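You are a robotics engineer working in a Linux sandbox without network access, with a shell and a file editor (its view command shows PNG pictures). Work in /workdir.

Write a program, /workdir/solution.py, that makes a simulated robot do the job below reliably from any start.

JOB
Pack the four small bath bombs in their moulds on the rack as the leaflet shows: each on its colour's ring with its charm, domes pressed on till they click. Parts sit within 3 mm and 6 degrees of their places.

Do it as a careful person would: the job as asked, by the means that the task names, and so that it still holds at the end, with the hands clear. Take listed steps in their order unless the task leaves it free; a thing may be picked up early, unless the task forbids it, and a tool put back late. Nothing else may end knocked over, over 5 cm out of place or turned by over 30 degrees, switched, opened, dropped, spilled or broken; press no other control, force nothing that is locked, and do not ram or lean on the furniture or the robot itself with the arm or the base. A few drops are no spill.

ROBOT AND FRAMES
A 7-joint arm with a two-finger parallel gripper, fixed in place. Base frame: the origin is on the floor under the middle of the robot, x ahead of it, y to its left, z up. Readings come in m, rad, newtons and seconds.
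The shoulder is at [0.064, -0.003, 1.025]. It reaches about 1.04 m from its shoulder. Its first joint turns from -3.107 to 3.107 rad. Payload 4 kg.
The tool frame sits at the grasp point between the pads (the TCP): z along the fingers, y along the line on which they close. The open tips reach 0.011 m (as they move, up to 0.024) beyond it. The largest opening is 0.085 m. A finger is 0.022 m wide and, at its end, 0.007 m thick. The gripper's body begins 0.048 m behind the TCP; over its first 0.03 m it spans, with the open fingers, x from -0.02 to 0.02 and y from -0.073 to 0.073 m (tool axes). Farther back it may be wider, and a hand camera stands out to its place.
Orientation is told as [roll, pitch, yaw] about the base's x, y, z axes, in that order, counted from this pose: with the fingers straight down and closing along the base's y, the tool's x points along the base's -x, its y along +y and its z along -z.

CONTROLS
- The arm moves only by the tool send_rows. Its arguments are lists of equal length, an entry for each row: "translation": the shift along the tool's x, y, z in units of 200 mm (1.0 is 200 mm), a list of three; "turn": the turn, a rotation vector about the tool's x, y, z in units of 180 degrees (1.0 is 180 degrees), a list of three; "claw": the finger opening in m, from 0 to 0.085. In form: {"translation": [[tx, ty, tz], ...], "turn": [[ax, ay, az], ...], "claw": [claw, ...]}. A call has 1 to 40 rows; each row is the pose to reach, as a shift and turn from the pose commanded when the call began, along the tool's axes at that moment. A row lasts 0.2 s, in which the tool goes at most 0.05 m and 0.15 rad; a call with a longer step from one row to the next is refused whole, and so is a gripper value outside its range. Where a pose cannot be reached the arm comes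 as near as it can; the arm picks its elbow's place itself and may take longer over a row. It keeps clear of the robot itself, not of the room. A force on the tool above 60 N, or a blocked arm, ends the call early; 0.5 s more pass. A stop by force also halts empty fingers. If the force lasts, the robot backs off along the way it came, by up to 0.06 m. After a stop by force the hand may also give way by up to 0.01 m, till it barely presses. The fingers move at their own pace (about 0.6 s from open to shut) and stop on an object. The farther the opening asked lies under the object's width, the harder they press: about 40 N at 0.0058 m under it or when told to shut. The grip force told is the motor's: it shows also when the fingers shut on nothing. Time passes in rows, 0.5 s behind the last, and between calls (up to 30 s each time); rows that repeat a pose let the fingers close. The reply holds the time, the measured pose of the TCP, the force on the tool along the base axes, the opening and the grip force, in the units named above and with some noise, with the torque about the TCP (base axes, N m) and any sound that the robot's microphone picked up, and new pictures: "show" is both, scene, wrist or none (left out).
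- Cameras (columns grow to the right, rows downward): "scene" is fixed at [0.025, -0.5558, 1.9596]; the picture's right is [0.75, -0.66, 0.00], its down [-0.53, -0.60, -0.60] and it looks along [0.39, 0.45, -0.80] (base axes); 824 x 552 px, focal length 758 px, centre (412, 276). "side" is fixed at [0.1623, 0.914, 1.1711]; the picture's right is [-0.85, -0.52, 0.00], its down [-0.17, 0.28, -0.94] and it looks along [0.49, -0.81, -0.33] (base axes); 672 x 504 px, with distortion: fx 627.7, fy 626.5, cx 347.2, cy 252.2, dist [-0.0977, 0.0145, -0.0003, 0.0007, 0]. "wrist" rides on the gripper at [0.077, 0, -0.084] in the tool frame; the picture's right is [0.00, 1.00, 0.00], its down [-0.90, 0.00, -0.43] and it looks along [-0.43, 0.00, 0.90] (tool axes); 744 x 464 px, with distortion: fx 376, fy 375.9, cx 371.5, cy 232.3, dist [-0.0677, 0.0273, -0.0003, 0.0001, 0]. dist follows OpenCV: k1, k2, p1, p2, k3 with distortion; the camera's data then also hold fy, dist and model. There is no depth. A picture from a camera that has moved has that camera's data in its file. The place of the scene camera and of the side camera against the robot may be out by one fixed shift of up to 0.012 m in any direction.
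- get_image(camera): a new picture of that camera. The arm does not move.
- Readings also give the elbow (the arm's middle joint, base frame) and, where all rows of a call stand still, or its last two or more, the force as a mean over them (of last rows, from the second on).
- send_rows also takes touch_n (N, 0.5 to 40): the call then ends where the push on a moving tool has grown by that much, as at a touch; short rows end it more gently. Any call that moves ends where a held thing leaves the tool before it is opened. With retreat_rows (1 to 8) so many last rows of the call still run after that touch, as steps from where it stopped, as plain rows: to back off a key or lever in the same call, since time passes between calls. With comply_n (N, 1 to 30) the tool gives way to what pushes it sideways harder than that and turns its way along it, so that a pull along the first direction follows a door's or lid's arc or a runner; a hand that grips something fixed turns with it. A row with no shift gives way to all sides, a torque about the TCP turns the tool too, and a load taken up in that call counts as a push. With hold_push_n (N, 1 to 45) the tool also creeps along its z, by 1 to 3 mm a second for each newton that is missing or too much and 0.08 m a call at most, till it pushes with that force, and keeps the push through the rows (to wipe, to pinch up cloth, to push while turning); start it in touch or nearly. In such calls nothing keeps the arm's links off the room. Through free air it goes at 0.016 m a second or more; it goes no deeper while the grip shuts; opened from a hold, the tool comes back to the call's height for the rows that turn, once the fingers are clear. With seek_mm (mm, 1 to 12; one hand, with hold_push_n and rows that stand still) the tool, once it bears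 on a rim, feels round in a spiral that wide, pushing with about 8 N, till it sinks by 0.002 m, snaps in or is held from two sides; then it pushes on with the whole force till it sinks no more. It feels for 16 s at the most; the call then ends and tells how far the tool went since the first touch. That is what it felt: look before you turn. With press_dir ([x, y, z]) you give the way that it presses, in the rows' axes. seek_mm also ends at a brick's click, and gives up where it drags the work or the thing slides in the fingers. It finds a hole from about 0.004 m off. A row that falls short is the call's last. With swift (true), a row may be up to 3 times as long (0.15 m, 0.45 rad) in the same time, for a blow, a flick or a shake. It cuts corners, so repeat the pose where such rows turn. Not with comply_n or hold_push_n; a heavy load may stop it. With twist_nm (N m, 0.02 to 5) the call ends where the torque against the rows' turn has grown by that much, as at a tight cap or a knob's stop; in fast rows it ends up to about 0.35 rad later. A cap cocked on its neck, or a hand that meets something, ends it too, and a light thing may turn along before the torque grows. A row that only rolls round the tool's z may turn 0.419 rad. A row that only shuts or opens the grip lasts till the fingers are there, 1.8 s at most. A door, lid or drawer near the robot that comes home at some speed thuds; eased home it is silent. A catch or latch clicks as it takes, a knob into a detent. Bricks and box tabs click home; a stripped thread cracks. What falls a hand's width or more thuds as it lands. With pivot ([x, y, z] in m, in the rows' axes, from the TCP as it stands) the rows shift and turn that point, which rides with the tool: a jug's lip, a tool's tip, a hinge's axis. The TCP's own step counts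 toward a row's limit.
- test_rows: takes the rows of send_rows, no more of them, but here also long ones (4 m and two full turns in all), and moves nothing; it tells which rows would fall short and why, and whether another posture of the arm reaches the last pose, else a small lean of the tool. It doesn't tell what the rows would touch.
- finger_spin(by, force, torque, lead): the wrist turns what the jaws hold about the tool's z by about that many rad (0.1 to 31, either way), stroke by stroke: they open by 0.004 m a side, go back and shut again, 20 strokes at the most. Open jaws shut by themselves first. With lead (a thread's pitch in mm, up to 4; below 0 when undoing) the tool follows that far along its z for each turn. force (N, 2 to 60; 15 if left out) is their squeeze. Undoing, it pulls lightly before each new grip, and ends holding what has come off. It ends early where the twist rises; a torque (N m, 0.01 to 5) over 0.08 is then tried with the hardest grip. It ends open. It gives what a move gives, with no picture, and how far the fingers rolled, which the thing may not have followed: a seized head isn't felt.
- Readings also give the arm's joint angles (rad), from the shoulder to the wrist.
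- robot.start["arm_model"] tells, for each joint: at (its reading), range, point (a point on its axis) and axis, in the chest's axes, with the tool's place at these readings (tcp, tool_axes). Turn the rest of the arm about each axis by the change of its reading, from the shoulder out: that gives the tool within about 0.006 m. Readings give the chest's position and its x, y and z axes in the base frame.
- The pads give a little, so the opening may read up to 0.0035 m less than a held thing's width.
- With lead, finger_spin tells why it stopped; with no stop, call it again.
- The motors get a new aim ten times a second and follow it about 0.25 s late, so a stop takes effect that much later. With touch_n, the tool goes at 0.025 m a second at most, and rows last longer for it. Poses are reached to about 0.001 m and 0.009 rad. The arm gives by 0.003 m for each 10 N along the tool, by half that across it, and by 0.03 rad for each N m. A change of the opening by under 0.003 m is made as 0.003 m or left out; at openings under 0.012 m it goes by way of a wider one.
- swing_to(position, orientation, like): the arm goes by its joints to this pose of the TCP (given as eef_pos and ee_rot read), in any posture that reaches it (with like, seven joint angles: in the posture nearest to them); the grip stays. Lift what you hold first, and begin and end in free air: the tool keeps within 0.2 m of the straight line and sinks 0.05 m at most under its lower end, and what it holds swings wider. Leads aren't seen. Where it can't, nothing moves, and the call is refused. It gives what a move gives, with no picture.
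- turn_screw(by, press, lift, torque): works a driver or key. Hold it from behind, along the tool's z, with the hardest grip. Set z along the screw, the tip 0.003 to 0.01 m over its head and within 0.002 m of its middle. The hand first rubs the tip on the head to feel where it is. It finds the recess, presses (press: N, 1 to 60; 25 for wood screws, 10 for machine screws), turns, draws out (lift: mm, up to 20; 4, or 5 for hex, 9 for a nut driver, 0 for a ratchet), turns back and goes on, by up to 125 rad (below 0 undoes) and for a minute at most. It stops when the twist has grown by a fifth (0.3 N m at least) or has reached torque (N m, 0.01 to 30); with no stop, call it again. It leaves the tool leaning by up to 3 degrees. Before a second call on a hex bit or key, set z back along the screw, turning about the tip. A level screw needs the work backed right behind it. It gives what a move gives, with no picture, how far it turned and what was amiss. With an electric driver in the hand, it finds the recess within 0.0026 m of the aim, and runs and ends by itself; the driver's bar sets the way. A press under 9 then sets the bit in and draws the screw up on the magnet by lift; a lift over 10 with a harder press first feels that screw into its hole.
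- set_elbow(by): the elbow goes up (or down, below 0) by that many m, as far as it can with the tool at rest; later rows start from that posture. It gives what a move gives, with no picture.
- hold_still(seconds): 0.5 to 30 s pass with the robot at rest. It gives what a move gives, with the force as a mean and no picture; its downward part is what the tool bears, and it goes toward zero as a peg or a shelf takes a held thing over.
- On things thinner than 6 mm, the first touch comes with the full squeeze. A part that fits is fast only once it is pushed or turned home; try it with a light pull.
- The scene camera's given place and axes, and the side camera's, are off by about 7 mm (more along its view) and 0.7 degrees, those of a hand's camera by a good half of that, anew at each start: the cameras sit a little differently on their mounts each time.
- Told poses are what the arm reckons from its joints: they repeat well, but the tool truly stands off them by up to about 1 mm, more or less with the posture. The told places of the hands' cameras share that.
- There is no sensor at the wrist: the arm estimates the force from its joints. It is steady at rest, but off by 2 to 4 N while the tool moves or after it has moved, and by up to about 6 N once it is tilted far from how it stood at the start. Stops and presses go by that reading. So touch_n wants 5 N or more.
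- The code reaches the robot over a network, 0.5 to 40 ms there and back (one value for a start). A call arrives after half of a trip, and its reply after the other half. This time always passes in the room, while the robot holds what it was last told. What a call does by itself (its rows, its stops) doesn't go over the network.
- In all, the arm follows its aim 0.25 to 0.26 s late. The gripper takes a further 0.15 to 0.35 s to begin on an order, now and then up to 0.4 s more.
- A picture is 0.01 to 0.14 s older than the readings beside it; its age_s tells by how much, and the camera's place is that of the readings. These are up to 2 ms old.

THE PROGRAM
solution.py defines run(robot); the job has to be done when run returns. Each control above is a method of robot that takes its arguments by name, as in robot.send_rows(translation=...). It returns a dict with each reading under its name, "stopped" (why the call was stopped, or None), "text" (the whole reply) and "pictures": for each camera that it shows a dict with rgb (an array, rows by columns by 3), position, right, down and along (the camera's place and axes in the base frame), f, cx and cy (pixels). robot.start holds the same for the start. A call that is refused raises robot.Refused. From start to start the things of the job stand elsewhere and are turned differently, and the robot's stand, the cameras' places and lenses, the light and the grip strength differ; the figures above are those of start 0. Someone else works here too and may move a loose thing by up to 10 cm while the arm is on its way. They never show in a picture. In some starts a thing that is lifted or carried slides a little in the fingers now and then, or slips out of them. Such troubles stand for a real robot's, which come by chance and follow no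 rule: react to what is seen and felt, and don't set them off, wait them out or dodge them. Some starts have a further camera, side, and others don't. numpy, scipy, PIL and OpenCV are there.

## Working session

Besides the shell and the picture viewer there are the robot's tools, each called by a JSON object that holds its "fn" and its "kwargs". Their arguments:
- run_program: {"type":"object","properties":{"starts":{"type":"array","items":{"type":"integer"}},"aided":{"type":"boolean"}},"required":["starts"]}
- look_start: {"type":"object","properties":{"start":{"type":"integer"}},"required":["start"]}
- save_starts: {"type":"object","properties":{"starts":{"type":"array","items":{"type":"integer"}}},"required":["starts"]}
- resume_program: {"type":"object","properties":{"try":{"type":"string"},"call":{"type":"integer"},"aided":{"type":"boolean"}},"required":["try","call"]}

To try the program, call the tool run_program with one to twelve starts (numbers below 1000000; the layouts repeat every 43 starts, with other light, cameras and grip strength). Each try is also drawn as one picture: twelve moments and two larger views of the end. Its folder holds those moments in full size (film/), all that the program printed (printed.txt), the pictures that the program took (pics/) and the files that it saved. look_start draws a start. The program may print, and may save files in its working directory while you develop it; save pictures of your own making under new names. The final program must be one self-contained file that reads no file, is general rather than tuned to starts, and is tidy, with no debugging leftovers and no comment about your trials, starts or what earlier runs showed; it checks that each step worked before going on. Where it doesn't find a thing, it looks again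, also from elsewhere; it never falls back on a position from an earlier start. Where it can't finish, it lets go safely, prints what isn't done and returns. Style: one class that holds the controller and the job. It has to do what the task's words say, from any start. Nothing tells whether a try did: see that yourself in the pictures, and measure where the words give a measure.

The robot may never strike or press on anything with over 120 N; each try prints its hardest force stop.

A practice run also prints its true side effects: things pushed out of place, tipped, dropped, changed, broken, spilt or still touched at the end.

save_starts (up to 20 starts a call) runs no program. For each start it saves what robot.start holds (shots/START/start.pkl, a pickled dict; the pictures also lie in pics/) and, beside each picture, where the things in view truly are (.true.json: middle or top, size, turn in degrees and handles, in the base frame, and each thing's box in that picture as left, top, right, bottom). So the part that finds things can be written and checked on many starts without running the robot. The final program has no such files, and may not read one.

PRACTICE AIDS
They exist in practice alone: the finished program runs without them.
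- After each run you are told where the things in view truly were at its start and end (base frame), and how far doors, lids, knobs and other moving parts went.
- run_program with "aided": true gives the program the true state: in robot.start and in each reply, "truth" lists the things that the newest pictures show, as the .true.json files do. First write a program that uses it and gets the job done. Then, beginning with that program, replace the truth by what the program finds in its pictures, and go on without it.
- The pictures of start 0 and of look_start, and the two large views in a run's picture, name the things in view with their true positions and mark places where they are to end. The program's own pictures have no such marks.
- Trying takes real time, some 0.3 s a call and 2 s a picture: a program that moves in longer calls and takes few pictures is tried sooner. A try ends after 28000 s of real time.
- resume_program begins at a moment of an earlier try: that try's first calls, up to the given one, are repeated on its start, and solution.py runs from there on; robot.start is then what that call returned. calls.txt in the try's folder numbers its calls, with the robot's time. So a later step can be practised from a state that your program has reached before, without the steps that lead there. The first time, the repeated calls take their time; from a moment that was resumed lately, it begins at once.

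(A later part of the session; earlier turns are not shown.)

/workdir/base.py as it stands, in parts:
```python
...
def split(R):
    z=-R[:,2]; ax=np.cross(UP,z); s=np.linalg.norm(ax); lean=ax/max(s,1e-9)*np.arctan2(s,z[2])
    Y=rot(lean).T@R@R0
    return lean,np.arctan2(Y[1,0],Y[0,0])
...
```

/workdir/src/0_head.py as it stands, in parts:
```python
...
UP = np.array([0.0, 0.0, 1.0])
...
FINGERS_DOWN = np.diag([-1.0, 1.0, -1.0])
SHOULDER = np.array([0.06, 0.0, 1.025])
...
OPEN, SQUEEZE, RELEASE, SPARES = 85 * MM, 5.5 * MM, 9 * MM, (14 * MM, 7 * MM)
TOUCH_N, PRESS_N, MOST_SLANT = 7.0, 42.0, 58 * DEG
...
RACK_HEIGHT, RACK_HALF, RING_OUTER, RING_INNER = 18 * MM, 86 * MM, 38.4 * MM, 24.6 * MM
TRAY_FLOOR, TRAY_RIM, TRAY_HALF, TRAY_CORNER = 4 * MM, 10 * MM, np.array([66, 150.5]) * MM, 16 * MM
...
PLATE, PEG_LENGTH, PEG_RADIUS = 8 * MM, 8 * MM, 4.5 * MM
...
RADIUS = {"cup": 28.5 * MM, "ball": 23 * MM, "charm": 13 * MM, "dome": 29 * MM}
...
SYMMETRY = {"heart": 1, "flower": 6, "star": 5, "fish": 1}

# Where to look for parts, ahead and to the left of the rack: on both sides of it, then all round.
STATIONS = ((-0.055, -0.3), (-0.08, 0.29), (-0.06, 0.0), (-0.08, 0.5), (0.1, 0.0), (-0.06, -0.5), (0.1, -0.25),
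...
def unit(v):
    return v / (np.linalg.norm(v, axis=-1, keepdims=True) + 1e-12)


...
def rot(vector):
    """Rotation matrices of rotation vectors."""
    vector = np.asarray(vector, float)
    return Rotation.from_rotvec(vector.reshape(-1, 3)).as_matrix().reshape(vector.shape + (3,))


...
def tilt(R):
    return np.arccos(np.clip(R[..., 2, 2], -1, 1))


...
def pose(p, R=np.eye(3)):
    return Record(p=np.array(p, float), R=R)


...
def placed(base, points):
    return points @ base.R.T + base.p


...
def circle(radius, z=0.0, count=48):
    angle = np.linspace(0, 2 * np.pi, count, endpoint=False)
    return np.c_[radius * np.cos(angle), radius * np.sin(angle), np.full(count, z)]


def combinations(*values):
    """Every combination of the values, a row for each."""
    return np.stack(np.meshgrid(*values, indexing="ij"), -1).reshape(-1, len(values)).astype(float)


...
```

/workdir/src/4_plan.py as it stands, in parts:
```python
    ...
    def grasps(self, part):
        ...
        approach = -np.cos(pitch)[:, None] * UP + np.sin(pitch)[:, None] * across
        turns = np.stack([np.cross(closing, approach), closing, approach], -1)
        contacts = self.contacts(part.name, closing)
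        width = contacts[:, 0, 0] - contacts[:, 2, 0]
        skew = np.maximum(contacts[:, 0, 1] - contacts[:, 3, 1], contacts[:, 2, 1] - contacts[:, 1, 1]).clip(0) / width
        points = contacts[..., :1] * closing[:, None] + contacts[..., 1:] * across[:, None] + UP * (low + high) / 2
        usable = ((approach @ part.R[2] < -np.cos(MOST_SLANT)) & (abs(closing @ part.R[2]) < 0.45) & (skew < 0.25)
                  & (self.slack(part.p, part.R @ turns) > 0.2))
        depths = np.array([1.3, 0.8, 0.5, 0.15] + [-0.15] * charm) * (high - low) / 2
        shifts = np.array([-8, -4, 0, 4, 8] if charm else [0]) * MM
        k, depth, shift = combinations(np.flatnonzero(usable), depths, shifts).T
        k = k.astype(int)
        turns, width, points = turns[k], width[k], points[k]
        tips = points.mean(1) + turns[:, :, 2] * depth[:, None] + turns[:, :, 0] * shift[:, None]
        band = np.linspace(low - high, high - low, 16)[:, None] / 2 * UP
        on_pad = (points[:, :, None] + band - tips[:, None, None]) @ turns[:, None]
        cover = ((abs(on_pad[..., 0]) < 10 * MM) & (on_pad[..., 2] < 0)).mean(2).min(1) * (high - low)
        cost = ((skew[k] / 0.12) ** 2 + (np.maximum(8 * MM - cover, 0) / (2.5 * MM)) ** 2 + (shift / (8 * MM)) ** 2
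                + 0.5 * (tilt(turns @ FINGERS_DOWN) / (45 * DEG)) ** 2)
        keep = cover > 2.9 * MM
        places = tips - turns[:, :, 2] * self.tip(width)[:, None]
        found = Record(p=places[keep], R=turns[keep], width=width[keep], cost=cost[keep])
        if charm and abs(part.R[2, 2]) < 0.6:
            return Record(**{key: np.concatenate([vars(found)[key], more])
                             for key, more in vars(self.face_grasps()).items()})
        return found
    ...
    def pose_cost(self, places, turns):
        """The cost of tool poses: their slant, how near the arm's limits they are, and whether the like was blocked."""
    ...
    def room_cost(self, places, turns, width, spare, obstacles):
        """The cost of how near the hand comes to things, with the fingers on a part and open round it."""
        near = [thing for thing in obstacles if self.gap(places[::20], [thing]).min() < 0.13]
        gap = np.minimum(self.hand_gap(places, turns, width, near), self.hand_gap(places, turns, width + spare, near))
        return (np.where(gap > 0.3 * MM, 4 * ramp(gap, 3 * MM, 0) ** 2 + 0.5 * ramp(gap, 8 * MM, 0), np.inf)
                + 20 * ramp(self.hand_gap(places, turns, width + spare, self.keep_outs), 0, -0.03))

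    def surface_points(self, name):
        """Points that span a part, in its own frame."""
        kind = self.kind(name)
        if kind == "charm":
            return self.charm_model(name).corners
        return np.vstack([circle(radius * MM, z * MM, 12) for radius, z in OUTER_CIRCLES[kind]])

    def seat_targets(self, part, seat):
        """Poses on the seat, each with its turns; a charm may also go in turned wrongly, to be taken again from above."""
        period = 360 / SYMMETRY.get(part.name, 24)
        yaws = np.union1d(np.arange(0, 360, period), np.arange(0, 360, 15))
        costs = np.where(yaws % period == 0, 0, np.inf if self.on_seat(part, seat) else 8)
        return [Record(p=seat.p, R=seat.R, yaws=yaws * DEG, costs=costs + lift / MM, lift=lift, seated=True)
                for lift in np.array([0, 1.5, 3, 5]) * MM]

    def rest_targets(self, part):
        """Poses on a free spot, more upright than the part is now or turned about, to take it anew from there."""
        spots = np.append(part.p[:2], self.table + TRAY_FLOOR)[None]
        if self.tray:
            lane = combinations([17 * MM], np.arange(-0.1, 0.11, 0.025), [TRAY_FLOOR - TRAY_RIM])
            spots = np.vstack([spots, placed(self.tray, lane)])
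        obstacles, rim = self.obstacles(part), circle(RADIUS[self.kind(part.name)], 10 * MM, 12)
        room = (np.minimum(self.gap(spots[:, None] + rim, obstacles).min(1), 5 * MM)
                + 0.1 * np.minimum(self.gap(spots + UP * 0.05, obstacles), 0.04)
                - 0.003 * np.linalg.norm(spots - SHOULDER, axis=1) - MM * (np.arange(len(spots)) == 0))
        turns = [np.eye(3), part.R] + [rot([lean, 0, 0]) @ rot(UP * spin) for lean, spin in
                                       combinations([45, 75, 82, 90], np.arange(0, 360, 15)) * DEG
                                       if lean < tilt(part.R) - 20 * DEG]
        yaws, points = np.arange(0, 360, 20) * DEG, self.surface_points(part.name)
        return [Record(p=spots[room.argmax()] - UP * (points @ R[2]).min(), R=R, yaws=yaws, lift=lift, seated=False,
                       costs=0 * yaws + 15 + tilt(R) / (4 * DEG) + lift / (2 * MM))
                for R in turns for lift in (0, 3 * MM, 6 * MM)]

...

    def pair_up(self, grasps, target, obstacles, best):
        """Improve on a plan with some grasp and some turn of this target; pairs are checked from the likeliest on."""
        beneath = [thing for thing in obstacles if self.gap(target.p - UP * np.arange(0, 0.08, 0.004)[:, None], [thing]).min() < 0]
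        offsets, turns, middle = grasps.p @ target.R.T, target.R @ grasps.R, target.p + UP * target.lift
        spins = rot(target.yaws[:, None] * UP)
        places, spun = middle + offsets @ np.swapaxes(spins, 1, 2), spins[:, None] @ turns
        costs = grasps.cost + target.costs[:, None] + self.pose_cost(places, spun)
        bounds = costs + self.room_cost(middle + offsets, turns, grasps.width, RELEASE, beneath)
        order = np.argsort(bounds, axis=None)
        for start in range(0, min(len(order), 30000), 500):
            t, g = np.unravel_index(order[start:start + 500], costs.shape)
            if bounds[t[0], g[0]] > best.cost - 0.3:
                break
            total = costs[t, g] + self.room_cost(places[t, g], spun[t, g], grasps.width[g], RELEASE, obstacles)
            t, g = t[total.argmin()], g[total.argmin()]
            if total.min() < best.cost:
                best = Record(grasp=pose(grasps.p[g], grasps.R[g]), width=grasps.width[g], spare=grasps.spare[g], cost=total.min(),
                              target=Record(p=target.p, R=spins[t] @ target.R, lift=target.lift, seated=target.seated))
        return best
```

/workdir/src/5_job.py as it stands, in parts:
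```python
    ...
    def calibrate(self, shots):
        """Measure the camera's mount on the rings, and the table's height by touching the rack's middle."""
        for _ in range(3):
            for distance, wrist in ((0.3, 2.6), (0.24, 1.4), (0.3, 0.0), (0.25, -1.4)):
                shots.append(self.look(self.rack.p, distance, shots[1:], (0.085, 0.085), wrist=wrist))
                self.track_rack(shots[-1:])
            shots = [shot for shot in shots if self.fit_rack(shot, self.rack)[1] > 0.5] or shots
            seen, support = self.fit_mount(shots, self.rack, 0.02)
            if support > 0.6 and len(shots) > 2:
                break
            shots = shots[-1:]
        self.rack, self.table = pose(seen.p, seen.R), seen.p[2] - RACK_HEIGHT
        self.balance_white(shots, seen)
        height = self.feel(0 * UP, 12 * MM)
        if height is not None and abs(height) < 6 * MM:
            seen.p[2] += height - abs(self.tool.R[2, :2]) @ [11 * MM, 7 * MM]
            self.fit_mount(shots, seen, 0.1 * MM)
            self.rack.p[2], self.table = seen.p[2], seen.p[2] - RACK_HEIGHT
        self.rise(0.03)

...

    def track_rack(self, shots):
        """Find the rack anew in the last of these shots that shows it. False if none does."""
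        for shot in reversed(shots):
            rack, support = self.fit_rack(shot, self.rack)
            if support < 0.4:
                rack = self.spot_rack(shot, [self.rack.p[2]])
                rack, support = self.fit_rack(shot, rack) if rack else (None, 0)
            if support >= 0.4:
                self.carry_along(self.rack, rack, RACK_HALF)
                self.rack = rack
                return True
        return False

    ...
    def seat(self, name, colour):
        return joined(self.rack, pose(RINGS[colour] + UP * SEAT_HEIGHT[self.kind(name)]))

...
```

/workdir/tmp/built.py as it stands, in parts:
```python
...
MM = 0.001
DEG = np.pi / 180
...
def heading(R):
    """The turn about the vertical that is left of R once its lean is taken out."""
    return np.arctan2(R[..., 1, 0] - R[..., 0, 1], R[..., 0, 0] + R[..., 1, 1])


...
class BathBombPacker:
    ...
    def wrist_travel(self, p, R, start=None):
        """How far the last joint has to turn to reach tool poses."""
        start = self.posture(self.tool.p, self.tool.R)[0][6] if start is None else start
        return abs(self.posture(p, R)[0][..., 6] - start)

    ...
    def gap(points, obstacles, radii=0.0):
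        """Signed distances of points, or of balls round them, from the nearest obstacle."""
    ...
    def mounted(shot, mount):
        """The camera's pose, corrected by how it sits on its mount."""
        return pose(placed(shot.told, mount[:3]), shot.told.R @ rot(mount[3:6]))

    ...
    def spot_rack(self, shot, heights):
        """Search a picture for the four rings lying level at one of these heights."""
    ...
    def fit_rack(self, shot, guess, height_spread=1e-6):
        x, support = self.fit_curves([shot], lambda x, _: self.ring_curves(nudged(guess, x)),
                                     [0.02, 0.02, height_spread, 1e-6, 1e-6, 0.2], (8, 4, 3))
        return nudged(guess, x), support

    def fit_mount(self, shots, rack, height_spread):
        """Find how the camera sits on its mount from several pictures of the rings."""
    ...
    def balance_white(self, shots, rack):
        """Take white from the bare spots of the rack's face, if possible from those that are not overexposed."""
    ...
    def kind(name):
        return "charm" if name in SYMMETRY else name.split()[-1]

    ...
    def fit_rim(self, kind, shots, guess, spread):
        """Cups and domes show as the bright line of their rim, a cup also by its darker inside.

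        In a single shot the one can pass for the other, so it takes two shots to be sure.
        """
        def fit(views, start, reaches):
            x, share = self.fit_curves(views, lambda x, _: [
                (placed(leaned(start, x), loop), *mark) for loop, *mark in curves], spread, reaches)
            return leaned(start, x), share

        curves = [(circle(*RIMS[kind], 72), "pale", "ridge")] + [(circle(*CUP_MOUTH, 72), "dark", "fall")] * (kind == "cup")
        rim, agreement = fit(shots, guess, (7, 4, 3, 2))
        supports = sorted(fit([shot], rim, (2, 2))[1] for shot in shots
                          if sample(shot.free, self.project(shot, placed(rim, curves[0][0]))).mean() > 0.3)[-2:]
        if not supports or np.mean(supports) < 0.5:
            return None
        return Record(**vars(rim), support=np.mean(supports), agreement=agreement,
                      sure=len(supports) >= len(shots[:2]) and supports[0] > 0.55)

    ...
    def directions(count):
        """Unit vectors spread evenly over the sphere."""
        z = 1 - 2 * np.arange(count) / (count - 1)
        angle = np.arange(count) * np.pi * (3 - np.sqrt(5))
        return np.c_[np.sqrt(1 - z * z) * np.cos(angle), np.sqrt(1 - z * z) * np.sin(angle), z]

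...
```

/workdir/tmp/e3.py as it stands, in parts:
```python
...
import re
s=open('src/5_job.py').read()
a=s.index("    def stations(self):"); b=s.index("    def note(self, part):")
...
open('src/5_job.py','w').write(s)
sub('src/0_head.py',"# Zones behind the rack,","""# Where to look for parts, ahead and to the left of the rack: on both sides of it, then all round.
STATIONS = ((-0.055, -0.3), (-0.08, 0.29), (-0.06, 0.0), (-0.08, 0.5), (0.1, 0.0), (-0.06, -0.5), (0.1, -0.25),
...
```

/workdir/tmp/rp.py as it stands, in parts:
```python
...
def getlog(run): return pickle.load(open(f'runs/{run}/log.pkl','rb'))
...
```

```bash
cd /workdir; for r in 112 101; do echo == $r; awk '/BRING charm blue/{f=1;print;next} /BRING/{if(f)exit} f{print}' runs/026_start$r/trace.txt | grep -v "guarded" | sed 's/misfit=/m/; s/support=/s/; s/lead=/l/; s/sure=//' | cut -c1-160; done
```

```text
== 112
163   469 BRING charm blue
166   478   inspect True 3 fish [621.5,227.3,751.5] t88.8 y-88 | err [-1.5,0.3,-0.5] t90 y-86 m0.41 s0.97 l0.58 1.00 n3
166   478   plan cost 31.0 w 25.3 spare 14.0 lean 9->38 seated False lift 0 cpu 0.5
168   486   at grasp True [1.1,0.1,0.7] m0.24 s1.00 l1.00 1.00 n1 fish [621.5,227.3,751.5] t88.8 y-88 | err [-1.5,0.3,-0.5] t90 y-86
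169   488     claw 19.8 24.4 17.6
170   489   ! stopped stopped in row 3: the held thing left the tool; the commanded pose is 
170   489   ! travel failed [636.4,169.4,799.5] [-8.4,56.1,-4.2]
170   489   ! lost fish [628.0,225.5,795.3]
173   499   inspect True 3 fish [620.4,234.5,751.1] t87.3 y-90 | err [-0.6,-0.5,-0.9] t90 y-87 m0.50 s0.94 l0.53 1.00 n3
173   499   plan cost 30.8 w 25.3 spare 14.0 lean 14->30 seated False lift 0 cpu 0.5
175   507   at grasp True [0.7,0.2,0.5] m0.28 s1.00 l1.00 1.00 n1 fish [620.4,234.5,751.1] t87.3 y-90 | err [-0.6,-0.5,-0.9] t90 y-87
176   509     claw 19.8 27.1 21.2
177   512   in hand [0.0,0.1,-0.2] 1.2 m0.59 s0.85 l1.00 1.00 n1 fish [645.3,160.9,777.7] t46.2 y-134 | err [-0.7,-0.1,-0.3] t48 y-129
179   516   set down True [0.3,0.4,0.3]
180   517     claw 36.1 36.0 0.1
184   529   inspect True 3 fish [650.1,155.7,751.2] t89.6 y-130 | err [-0.9,0.7,-0.8] t90 y-128 m0.51 s0.92 l0.65 1.00 n3
184   529   plan cost 30.3 w 25.3 spare 14.0 lean 17->30 seated False lift 0 cpu 0.8
186   535   at grasp True [0.7,-0.8,0.8] m0.24 s0.98 l1.00 1.00 n1 fish [650.1,155.7,751.2] t89.6 y-130 | err [-0.9,0.7,-0.8] t90 y-128
187   537     claw 19.8 27.1 23.6
188   540   in hand [0.1,0.1,-1.0] 0.9 m0.50 s0.85 l1.00 1.00 n1 fish [645.3,160.9,778.5] t45.5 y-135 | err [-0.7,-0.1,0.5] t45 y-131
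190   543   set down True [0.6,0.0,1.3]
191   545     claw 36.1 36.0 0.0
195   557   inspect True 3 fish [652.0,154.3,751.0] t89.3 y-129 | err [-1.0,0.3,-1.0] t90 y-127 m0.50 s0.90 l0.65 1.00 n3
195   557   plan cost 30.3 w 25.3 spare 14.0 lean 16->30 seated False lift 0 cpu 0.8
197   564   at grasp True [0.4,-0.9,0.9] m0.28 s1.00 l1.00 1.00 n1 fish [652.0,154.3,751.0] t89.3 y-129 | err [-1.0,0.3,-1.0] t90 y-127
198   565     claw 19.8 27.1 24.2
199   568   in hand [0.4,-0.1,0.0] 0.6 m0.44 s0.92 l1.00 1.00 n1 fish [645.3,161.3,777.2] t45.5 y-135 | err [0.3,0.3,-0.8] t46 y-130
203   573   set down True [0.7,0.2,0.3]
204   575     claw 36.1 36.0 0.0
208   586   inspect True 3 fish [650.5,155.9,751.6] t89.5 y-130 | err [-0.5,0.9,-0.4] t90 y-129 m0.55 s0.92 l0.76 1.00 n3
208   586   plan cost 30.3 w 25.3 spare 14.0 lean 17->30 seated False lift 0 cpu 1.0
210   593   at grasp True [0.9,-1.1,0.8] m0.29 s1.00 l1.00 1.00 n1 fish [650.5,155.9,751.6] t89.5 y-130 | err [-0.5,0.9,-0.4] t90 y-129
211   595     claw 19.8 24.4 17.5
212   596   ! stopped stopped in row 4: the held thing left the tool; the commanded pose is 
212   596   ! travel failed [638.5,168.1,801.3] [13.9,-16.3,-4.6]
212   596   ! lost fish [652.4,151.8,796.8]
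215   607   inspect False 3 fish [657.1,147.9,769.2] t0.0 y0 | err [8.1,-38.1,17.2] t90 y-146 none
217   613 stock [657.1,147.9,739.2] tray [628.1,261.2,749.2]
217   613       fish [648.5,186.4,751.1] t94.4 y-144 | err [-0.5,0.4,-0.9] t90 y-146
220   624   inspect True 3 fish [648.5,186.4,751.4] t90.0 y-145 | err [-0.5,0.4,-0.6] t90 y-146 m0.62 s0.92 l0.59 1.00 n3
220   624   plan cost 22.4 w 25.5 spare 14.0 lean 53->38 seated True lift 1.5 cpu 0.7
222   630   at grasp True [0.3,-0.2,0.2] m0.97 s0.71 l1.00 0.00 n1 fish [648.5,186.4,751.4] t90.0 y-145 | err [-0.5,0.4,-0.6] t90 y-146
223   632     claw 20.0 27.1 21.6
224   637   ! stopped stopped in row 24: the held thing left the tool; the commanded pose is
224   637   ! travel failed [664.1,-22.9,851.7] [-67.3,47.2,-7.2]
224   637   ! lost fish [596.9,24.3,844.6]
227   648   inspect False 3 fish [602.1,48.7,769.2] t0.0 y0 | err [52.1,61.7,21.2] t90 y-46 none
229   654 stock [602.1,48.7,739.2] tray [628.1,261.2,749.2]
229   654       dome [711.7,-155.6,767.9] t0.0 | err [-0.3,0.4,-1.1] t0
229   654       fish [550.2,-10.7,752.6] t90.4 y-43 | err [0.2,2.3,4.6] t90 y-46
232   664   inspect True 3 fish [549.5,-12.2,746.7] t89.1 y-47 | err [-0.5,0.8,-1.3] t90 y-46 m0.67 s0.85 l0.46 1.00 n3
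232   664   plan cost 27.3 w 25.1 spare 14.0 lean 37->52 seated True lift 5.0 cpu 0.5
236   679   at grasp True [0.1,-0.6,0.8] m0.43 s0.93 l1.00 1.00 n1 fish [549.5,-12.2,746.7] t89.1 y-47 | err [-0.5,0.8,-1.3] t90 y-46
237   681     claw 19.6 27.1 21.8
238   686   rack True [0.0,0.9,0.0]
238   686   in hand [0.0,0.0,0.0] 0.0 m1.00 s0.72 l1.00 0.00 n1 fish [661.1,-42.3,831.9] t0.4 y-15 | err [0.1,1.7,-0.1] t1 y-15
240   689   set down True [-0.5,-0.0,3.4]
241   690     claw 36.1 36.0 0.0
243   697   rack True [-0.2,-0.9,0.0]
244   700   inspect True 2 fish [661.6,-42.4,805.7] t0.9 y-12 | err [-0.4,0.6,-0.3] t0 y-12 m0.34 s0.98 l1.00 1.00 n2
244   700   misplacement fish 12.95 [0.1,0.2,0.5] 77.7
244   700   plan cost 1.2 w 25.5 spare 14.0 lean 1->0 seated True lift 0.0 cpu 1.6
246   711   at grasp True [0.8,1.3,0.6] m0.29 s1.00 l1.00 1.00 n1 fish [661.6,-42.4,805.7] t0.9 y-12 | err [-0.4,0.6,-0.3] t0 y-12
247   712     claw 20.0 27.7 21.2
248   716   in hand [0.2,0.1,0.5] 1.8 m0.21 s1.00 l1.00 1.00 n1 fish [661.3,-42.8,830.8] t2.0 y-91 | err [0.3,0.2,-1.2] t1 y-90
250   720   set down True [0.4,0.4,0.0]
251   721     claw 36.7 37.3 0.0
254   730   inspect True 2 fish [660.8,-42.3,805.5] t1.9 y-89 | err [-1.2,-0.3,-0.5] t0 y-90 m0.27 s1.00 l1.00 1.00 n2
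254   730   misplacement fish 0.3 [-0.7,0.4,0.3] 2.3
254   730 REVIEW charm
256   737   misplacement heart 0.36 [0.8,-0.5,0.5] 0.9
256   737   misplacement flower 0.37 [0.6,-0.6,0.0] 3.4
256   737   misplacement star 0.49 [1.2,-0.7,0.8] 3.0
256   737   misplacement fish 0.21 [-0.0,0.1,0.4] 1.8
== 101
183   529 BRING charm blue
186   538   inspect True 3 fish [560.6,124.2,752.1] t90.2 y-165 | err [0.6,0.2,0.1] t90 y-163 m0.62 s0.91 l0.44 1.00 n3
186   538   plan cost 35.7 w 25.3 spare 7.0 lean 38->8 seated False lift 0 cpu 1.0
188   544   at grasp True [0.0,0.2,0.4] m0.64 s0.82 l1.00 1.00 n1 fish [560.6,124.2,752.1] t90.2 y-165 | err [0.6,0.2,0.1] t90 y-163
189   546     claw 19.8 27.4 19.6
190   550   in hand [0.0,0.3,0.3] 1.2 m0.59 s0.88 l1.00 1.00 n1 fish [602.9,159.0,778.2] t45.4 y-116 | err [0.9,0.0,-0.8] t44 y-110
192   554   set down True [0.2,-0.1,-0.6]
193   555     claw 36.4 35.9 0.1
197   567   inspect True 3 fish [611.0,155.1,752.1] t88.6 y-107 | err [1.0,0.1,0.1] t90 y-105 m0.49 s0.96 l0.67 1.00 n3
197   567   plan cost 32.0 w 25.3 spare 14.0 lean 22->23 seated False lift 0 cpu 0.8
199   576   at grasp True [-0.4,-0.6,0.3] m0.43 s0.96 l1.00 1.00 n1 fish [611.0,155.1,752.1] t88.6 y-107 | err [1.0,0.1,0.1] t90 y-105
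200   578     claw 19.8 27.4 19.6
201   581   in hand [0.0,0.0,0.0] 0.0 m1.04 s0.76 l1.00 0.00 n1 fish [602.8,158.3,778.3] t45.0 y-155 | err [0.8,-0.7,-0.7] t46 y-150
203   585   set down True [0.2,0.2,-0.7]
204   586     claw 36.4 35.9 0.0
208   600   inspect True 3 fish [606.0,151.5,752.4] t87.3 y-149 | err [0.0,0.5,0.4] t90 y-146 m0.57 s0.95 l0.48 1.00 n3
208   600   plan cost 23.9 w 25.3 spare 14.0 lean 35->52 seated True lift 3.0 cpu 0.8
210   607   at grasp True [-1.6,-1.5,0.1] m0.60 s0.90 l1.00 1.00 n1 fish [606.0,151.5,752.4] t87.3 y-149 | err [0.0,0.5,0.4] t90 y-146
211   609   ! stopped stopped in row 1: the held thing left the tool; the commanded pose is 
211   609     claw 19.8 20.0 0.0
212   610     claw 39.3 39.2 0.1
213   611   ! pick failed fish
216   621   inspect True 3 fish [598.7,159.9,752.5] t89.2 y-165 | err [0.7,-0.1,0.5] t90 y-165 m0.73 s0.87 l0.42 1.00 n3
216   621   plan cost 27.4 w 25.3 spare 14.0 lean 38->52 seated True lift 5.0 cpu 0.7
218   628   at grasp False [-4.1,-1.3,0.2] m0.58 s0.90 l1.00 1.00 n1 fish [598.7,159.9,752.5] t89.2 y-165 | err [0.7,-0.1,0.5] t90 y-165
219   630   ! pick failed fish
222   639   inspect True 3 fish [598.5,159.9,752.3] t91.4 y-170 | err [0.5,-0.1,0.3] t90 y-165 m0.70 s0.87 l0.31 1.00 n3
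222   639   plan cost 30.0 w 25.3 spare 14.0 lean 32->16 seated False lift 0 cpu 1.1
225   649     claw 19.8 27.4 19.7
226   653   in hand [-0.0,0.2,0.1] 1.4 m0.85 s0.87 l1.00 1.00 n1 fish [603.2,159.1,778.2] t43.7 y-135 | err [1.2,0.1,-0.8] t44 y-129
230   658   set down True [-0.8,-0.3,-0.5]
231   659     claw 36.4 35.9 0.1
235   672   inspect True 3 fish [608.0,152.1,752.1] t88.0 y-129 | err [0.0,0.1,0.1] t90 y-127 m0.59 s0.93 l0.52 1.00 n3
235   672   plan cost 30.0 w 25.3 spare 14.0 lean 22->23 seated False lift 0 cpu 0.8
237   680   at grasp True [1.0,-1.2,0.6] m0.18 s1.00 l1.00 1.00 n1 fish [608.0,152.1,752.1] t88.0 y-129 | err [0.0,0.1,0.1] t90 y-127
238   682     claw 19.8 27.4 19.5
239   687   in hand [0.4,0.1,-0.2] 1.6 m0.62 s0.93 l1.00 1.00 n1 fish [602.0,159.1,778.0] t44.6 y-14 | err [1.0,0.1,0.0] t48 y-10
242   692   set down True [0.3,0.4,0.3]
243   693     claw 36.4 35.9 0.1
247   704   inspect True 3 fish [605.3,166.8,752.2] t91.7 y-11 | err [1.3,-0.2,0.2] t90 y-8 m0.56 s0.90 l0.55 1.00 n3
247   704   plan cost 25.8 w 25.1 spare 14.0 lean 39->52 seated True lift 5.0 cpu 0.6
249   711   at grasp True [0.1,1.0,0.1] m0.53 s0.91 l1.00 1.00 n1 fish [605.3,166.8,752.2] t91.7 y-11 | err [1.3,-0.2,0.2] t90 y-8
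250   713     claw 19.6 26.6 19.3
251   720   in hand [0.4,-0.1,-0.1] 1.4 m0.46 s1.00 l1.00 1.00 n1 fish [622.0,-42.9,832.5] t1.4 y-168 | err [1.0,0.1,-0.5] t2 y-167
255   725   set down True [-0.7,-0.2,2.7]
256   727     claw 35.6 35.5 0.2
259   736   inspect True 2 fish [621.5,-42.8,805.1] t1.7 y-164 | err [0.5,-0.8,-0.9] t0 y-165 m0.34 s0.97 l1.00 1.00 n2
259   736   misplacement fish 11.65 [-0.1,0.5,-0.9] 69.9
259   736   plan cost 1.3 w 25.5 spare 14.0 lean 2->0 seated True lift 0.0 cpu 1.5
261   743   at grasp True [0.5,0.3,0.4] m0.45 s1.00 l1.00 1.00 n1 fish [621.5,-42.8,805.1] t1.7 y-164 | err [0.5,-0.8,-0.9] t0 y-165
262   745     claw 20.0 27.8 19.8
263   749   in hand [0.1,0.1,-1.2] 3.1 m0.22 s1.00 l1.00 1.00 n1 fish [621.9,-43.2,833.1] t1.3 y-97 | err [0.9,-0.2,0.1] t1 y-97
265   752   set down True [0.3,-0.3,0.2]
266   754     claw 36.8 37.4 0.0
269   763   inspect True 2 fish [623.0,-43.2,805.0] t0.6 y-93 | err [1.0,-0.2,-1.0] t0 y-94 m0.37 s0.94 l1.00 1.00 n2
269   763   misplacement fish 0.29 [0.5,-0.1,-1.0] 1.1
269   763 REVIEW charm
271   768   misplacement heart 1.26 [0.4,-0.5,-0.2] 11.3
273   778   inspect True 2 heart [715.1,35.8,805.7] t3.9 y-93 | err [2.1,-0.2,-0.3] t0 y-93 m0.38 s0.99 l1.00 1.00 n2
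273   778   misplacement heart 0.49 [1.1,-0.4,-0.3] 4.2
273   778   misplacement flower 0.21 [-0.5,-0.0,-0.2] 1.5
273   778   misplacement star 0.32 [0.3,-0.3,-0.1] 2.6
273   778   misplacement fish 0.24 [0.6,0.1,-0.3] 2.0
```

```bash
cd /workdir; cat > tmp/c1.py <<'EOF'
from tmp.t11 import *
import glob,re,sys
def scatter(b,S,mount,rack):
    P=[]
    for s in S:
        s.eye=b.mounted(s,mount); f,sup=b.fit_rack(s,rack); P.append([*f.p[:2]*1e3,heading(rack.R.T@f.R)/DEG,sup])
    P=np.array(P); return np.round([np.linalg.norm(P[:,:2].std(0)),np.linalg.norm(P[:,:2]-P[:,:2].mean(0),axis=1).max(),P[:,2].std(),P[:,3].mean()],2).tolist()
for run in [r.split('/')[-1] for g in sys.argv[1:] for r in sorted(glob.glob('runs/'+g))]:
    L=getlog(run); t=open(f'runs/{run}/'+('trace.txt' if run>='025' else 'printed.txt')).read()
    k0=int(re.search(r'^ *(\d+) +\d+ rack \[',t,re.M)[1]); n=re.findall(r'mount (\d+) ',t)
    ks=[int(m) for m in re.findall(r'^ *(\d+) +\d+ +(?:in hand|inspect True \d \w+ ball|inspect True \d cup)',t,re.M)]
    ks=sorted({j for k in ks for j in (k,k-1) if 'wrist' in (L[j][2].get('pictures') or {})})
    b,S=at(run,ks); G=[]
    for s in S:
        f,sup=b.fit_rack(s,b.rack)
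        if sup>.6 and np.linalg.norm(f.p-b.rack.p)<.006: G.append(s)
        else: s.maps.clear()
        if len(G)>=20: break
    if len(G)<8: print(run,'few'); continue
    m0=b.mount.copy(); a=scatter(b,G,m0,b.rack); r,sup=b.fit_mount(G,b.rack,.1*MM)
    print(run,n,len(G),a,scatter(b,G,b.mount,r),np.round((b.mount-m0)*1e3,1))
EOF
time python -m tmp.c1 '025_*' '026_*'
```

```text
025_start117 ['5', '5'] 20 [0.33, 0.67, 0.05, 0.82] [0.23, 0.44, 0.05, 0.83] [ 0.2  0.2 -0.2 -0.5 -1.1  0.3]
025_start118 ['5', '5'] 20 [0.24, 0.47, 0.03, 0.88] [0.17, 0.29, 0.02, 0.89] [-0.2 -0.2  0.  -0.5  0.7 -0.6]
025_start119 ['4', '4'] 20 [0.71, 1.4, 0.09, 0.8] [0.57, 1.2, 0.08, 0.83] [ 0.1  0.4  0.8  1.9 -0.4 -6.3]
025_start120 ['5', '5'] 20 [0.47, 0.88, 0.09, 0.85] [0.45, 1.03, 0.11, 0.84] [-0.3  0.1  0.  -0.5  0.9 -0.7]
025_start121 ['5', '5'] 20 [0.38, 0.79, 0.03, 0.84] [0.23, 0.42, 0.03, 0.84] [-0.3 -0.3 -0.3 -1.8  0.  -2.2]
025_start122 ['5', '5'] 20 [0.34, 0.87, 0.04, 0.82] [0.2, 0.56, 0.02, 0.83] [-0.   0.2 -0.3  0.3 -0.6 -1. ]
025_start123 ['1', '4', '4'] 20 [0.38, 0.87, 0.06, 0.84] [0.28, 0.72, 0.05, 0.85] [ 0.   0.3 -0.3  0.4 -0.6 -1.1]
025_start125 ['5', '5'] 20 [0.2, 0.36, 0.01, 0.87] [0.13, 0.28, 0.02, 0.87] [ 0.   0.1 -0.1  0.6 -0.3  1.8]
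025_start126 ['5', '5'] 20 [0.28, 0.46, 0.03, 0.88] [0.2, 0.45, 0.03, 0.88] [ 0.3  0.6 -0.7  1.6 -1.3 -0.4]
025_start127 ['5', '5'] 20 [0.34, 0.72, 0.04, 0.84] [0.16, 0.28, 0.04, 0.85] [ 0.5  0.6 -0.1  1.  -2.2  0.4]
026_start101 ['5', '5'] 20 [0.35, 0.76, 0.04, 0.8] [0.23, 0.53, 0.03, 0.84] [ 0.2  0.   0.5  0.  -1.2  1. ]
026_start107 ['5', '5'] 20 [0.35, 0.57, 0.07, 0.85] [0.17, 0.29, 0.07, 0.85] [-0.2  0.1 -0.7  0.2  0.4  0.3]
026_start109 ['5', '5'] 20 [0.49, 1.25, 0.11, 0.84] [0.18, 0.28, 0.09, 0.84] [ 0.2  1.2 -0.1  3.9 -0.5 -2.4]
026_start112 ['5', '5'] 20 [0.25, 0.53, 0.03, 0.84] [0.2, 0.3, 0.03, 0.84] [-0.1  0.2 -0.4 -0.2  0.3  1. ]
026_start119 ['3', '3'] 20 [1.67, 2.79, 0.09, 0.83] [0.45, 0.79, 0.08, 0.83] [  0.5  -1.8  -0.9  -2.1  -1.3 -12.1]
026_start88 ['5', '5'] 20 [0.34, 0.8, 0.03, 0.84] [0.22, 0.47, 0.04, 0.85] [ 0.1 -0.1 -0.2 -1.1 -0.8  1.1]
026_start91 ['5', '5'] 20 [0.27, 0.48, 0.04, 0.85] [0.19, 0.38, 0.03, 0.86] [-0.2 -0.8  0.1 -3.9  0.6  0. ]
026_start99 ['5', '5'] 20 [0.6, 0.84, 0.06, 0.86] [0.17, 0.32, 0.04, 0.87] [ 0.3  0.5  0.3  0.2 -2.1  4.4]
real	1m15.699s
user	1m14.885s
sys	0m0.623s
```

```bash
cd /workdir; cp -r src tmp/src_s6a; python - <<'EOF'
from tmp.ed import sub
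# calibration
sub('src/5_job.py', '''            shots = [shot for shot in shots if self.fit_rack(shot, self.rack)[1] > 0.5] or shots
            seen, support = self.fit_mount(shots, self.rack, 0.02)
            if support > 0.6 and len(shots) > 2:
                break
            shots = shots[-1:]
        self.rack, self.table = pose(seen.p, seen.R), seen.p[2] - RACK_HEIGHT
        self.balance_white(shots, seen)
''', '''            for leeway in (30 * MM, 1.5 * MM):
                shots = [shot for shot in shots if (rack := self.locate_rack(shot))
                         and np.linalg.norm(rack.p - self.rack.p) < leeway] or shots[-1:]
                self.rack, support = self.fit_mount(shots, self.rack, 0.02)
            if support > 0.6 and len(shots) > 4:
                break
        seen, self.table = pose(self.rack.p, self.rack.R), self.rack.p[2] - RACK_HEIGHT
        self.balance_white(shots, seen)
''')
sub('src/5_job.py', '''    def track_rack(self, shots):
        """Find the rack anew in the last of these shots that shows it. False if none does."""
        for shot in reversed(shots):
            rack, support = self.fit_rack(shot, self.rack)
            if support < 0.4:
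                rack = self.spot_rack(shot, [self.rack.p[2]])
                rack, support = self.fit_rack(shot, rack) if rack else (None, 0)
            if support >= 0.4:
''', '''    def locate_rack(self, shot):
        """The rack's pose in a shot, near where it was or anywhere else; None if the shot does not show it."""
        rack, support = self.fit_rack(shot, self.rack)
        if support < 0.4:
            rack = self.spot_rack(shot, [self.rack.p[2]])
            rack, support = self.fit_rack(shot, rack) if rack else (None, 0)
        return rack if support >= 0.4 else None

    def track_rack(self, shots):
        """Find the rack anew in the last of these shots that shows it. False if none does."""
        for shot in reversed(shots):
            if rack := self.locate_rack(shot):
''')
# grasps
sub('src/4_plan.py', "[1.3, 0.8, 0.5, 0.15] + [-0.15] * charm", "[1.3, 0.8, 0.5, 0.15] + [1.9, -0.15] * charm")
sub('src/4_plan.py', '''        cover = ((abs(on_pad[..., 0]) < 10 * MM) & (on_pad[..., 2] < 0)).mean(2).min(1) * (high - low)
''', '''        behind_tip = -on_pad[..., 2] * (abs(on_pad[..., 0]) < 10 * MM)
        cover = np.minimum((behind_tip > 0).mean(2) * (high - low), 2 * behind_tip.max(2)).min(1)
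''')
s=open('src/4_plan.py').read()
i=s.index('    def rest_targets(self, part):'); j=s.index('    def pair_up(')
s=s[:i]+'''    def free_spot(self, part, obstacles):
        """The roomiest place to put a part down for a while: along the tray's middle, or where it is."""
        spots = np.append(part.p[:2], self.table + TRAY_FLOOR)[None]
        if self.tray:
            lane = combinations([17 * MM], np.arange(-0.1, 0.11, 0.025), [TRAY_FLOOR - TRAY_RIM])
            spots = np.vstack([spots, placed(self.tray, lane)])
        rim = circle(RADIUS[self.kind(part.name)], 10 * MM, 12)
        room = (np.minimum(self.gap(spots[:, None] + rim, obstacles).min(1), 5 * MM)
                + 0.1 * np.minimum(self.gap(spots + UP * 0.05, obstacles), 0.04)
                - 0.003 * np.linalg.norm(spots - SHOULDER, axis=1) - MM * (np.arange(len(spots)) == 0))
        return spots[room.argmax()]

    def lean_at_rest(self, name, R):
        """The lean that a part let go with these axes is left with; a charm topples till its weight is lowest."""
        points, up = self.surface_points(name) - UP * PLATE / 3, R[2]
        for _ in range(60 if name in SYMMETRY else 0):
            near = unit(up + 0.05 * self.directions(40))
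            up = near[(points @ near.T).min(0).argmax()]
        return np.arccos(np.clip(min(up[2], R[2, 2]), -1, 1))

    def rest_targets(self, part, spot, R, costs):
        """Poses on a free spot with these axes, turned about the vertical at these costs."""
        return [Record(p=spot - UP * (self.surface_points(part.name) @ R[2]).min(), R=R, yaws=REST_YAWS, lift=lift,
                       costs=np.broadcast_to(DETOUR + costs + lift / (2 * MM), len(REST_YAWS)), seated=False)
                for lift in (0, 3 * MM, 6 * MM)]

    def rated_grasps(self, part, obstacles):
        """A part's grasps, with the cost of getting there and how far the fingers may open round it."""
        grasps = self.grasps(part)
        places, turns = placed(part, grasps.p), part.R @ grasps.R
        grasps.cost += self.pose_cost(places, turns) + 0.1 * self.wrist_travel(places, turns)
        grasps.spare = np.zeros(len(places))
        usable = np.flatnonzero(np.isfinite(grasps.cost))
        for k in np.array_split(usable, len(usable) // 1000 + 1) if len(usable) else []:
            wide, narrow = (self.room_cost(places[k], turns[k], grasps.width[k], spare, obstacles) for spare in SPARES)
            grasps.cost[k] += np.minimum(wide, narrow + 1)
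            grasps.spare[k] = np.where(wide < narrow + 1, *SPARES)
        return grasps

    def plan(self, part, seat):
        """The cheapest grasp and target for a part: on its seat, else more upright on a free spot.

        If neither comes easily, it may also just be turned about, so that the next grasp can take it to its seat.
        """
        obstacles = self.obstacles(part)
        grasps, spot, seats = self.rated_grasps(part, obstacles), self.free_spot(part, obstacles), self.seat_targets(part, seat)
        turns = [np.eye(3)] + [rot([lean, 0, 0]) @ rot(UP * spin) for lean, spin in
                               combinations([45, 75, 82, 90], np.arange(0, 360, 15)) * DEG
                               if lean < tilt(part.R) - 20 * DEG]
        best = self.cheapest(grasps, seats, obstacles)
        for R in turns if best.cost > DETOUR else []:
            leaning = self.rest_targets(part, spot, R, self.lean_at_rest(part.name, R) / (4 * DEG))
            best = self.cheapest(grasps, leaning, obstacles, best)
        if best.cost > 2 * DETOUR:
            place = self.rest_targets(part, spot, part.R, 0)[0].p
            turned = (Record(name=part.name, p=place, R=rot(UP * yaw) @ part.R) for yaw in REST_YAWS)
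            onward = np.array([self.cheapest(self.rated_grasps(then, obstacles), seats, obstacles).cost for then in turned])
            best = self.cheapest(grasps, self.rest_targets(part, spot, part.R, 0.7 * onward.clip(0, 60)), obstacles, best)
        return best if best.grasp else None

    def cheapest(self, grasps, targets, obstacles, best=None):
        best = best or Record(cost=1e3, grasp=None)
        for target in targets:
            slant = tilt(target.R @ grasps.R @ FINGERS_DOWN)
            hopeful = (slant < MOST_SLANT) & (grasps.cost + target.costs.min() < best.cost)
            if hopeful.any():
                best = self.pair_up(Record(**{key: v[hopeful] for key, v in vars(grasps).items()}), target, obstacles, best)
        return best

'''+s[j:]
open('src/4_plan.py','w').write(s)
sub('src/0_head.py', '''# Where to look for parts''', '''# Putting a part down on the way: its cost against that of awkward grasps, and the turns that are tried.
DETOUR, REST_YAWS = 15.0, np.arange(0, 360, 20) * DEG

# Where to look for parts''')
EOF
python -c "import sys; print(sys.version)"; ls tmp/*.py | tr '\n' ' '
```

```text
3.13.15 (main, Aug  5 2026, 12:25:43) [GCC 15.3.0]
tmp/built.py tmp/c1.py tmp/cal.py tmp/col.py tmp/cs.py tmp/dbg.py tmp/ds.py tmp/e1.py tmp/e2.py tmp/e3.py tmp/ed.py tmp/g1.py tmp/kin.py tmp/l1.py tmp/l2.py tmp/l3.py tmp/l4.py tmp/l5.py tmp/mk.py tmp/off.py tmp/rp.py tmp/smoke.py tmp/summ.py tmp/t1.py tmp/t10.py tmp/t11.py tmp/t12.py tmp/t13.py tmp/t14.py tmp/t15.py tmp/t2.py tmp/t3.py tmp/t4.py tmp/t5.py tmp/t6.py tmp/t7.py tmp/t8.py tmp/t9.py tmp/tf.py tmp/tf2.py tmp/th.py tmp/ti.py tmp/tj.py tmp/tp.py tmp/tq.py tmp/tu.py tmp/u1.py tmp/u2.py tmp/u3.py tmp/u4.py tmp/u5.py tmp/u6.py tmp/u7.py tmp/u8.py tmp/v.py tmp/v1.py tmp/v2.py tmp/v3.py tmp/v4.py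 tmp/v5.py tmp/v6.py tmp/v7.py tmp/v8.py 
```

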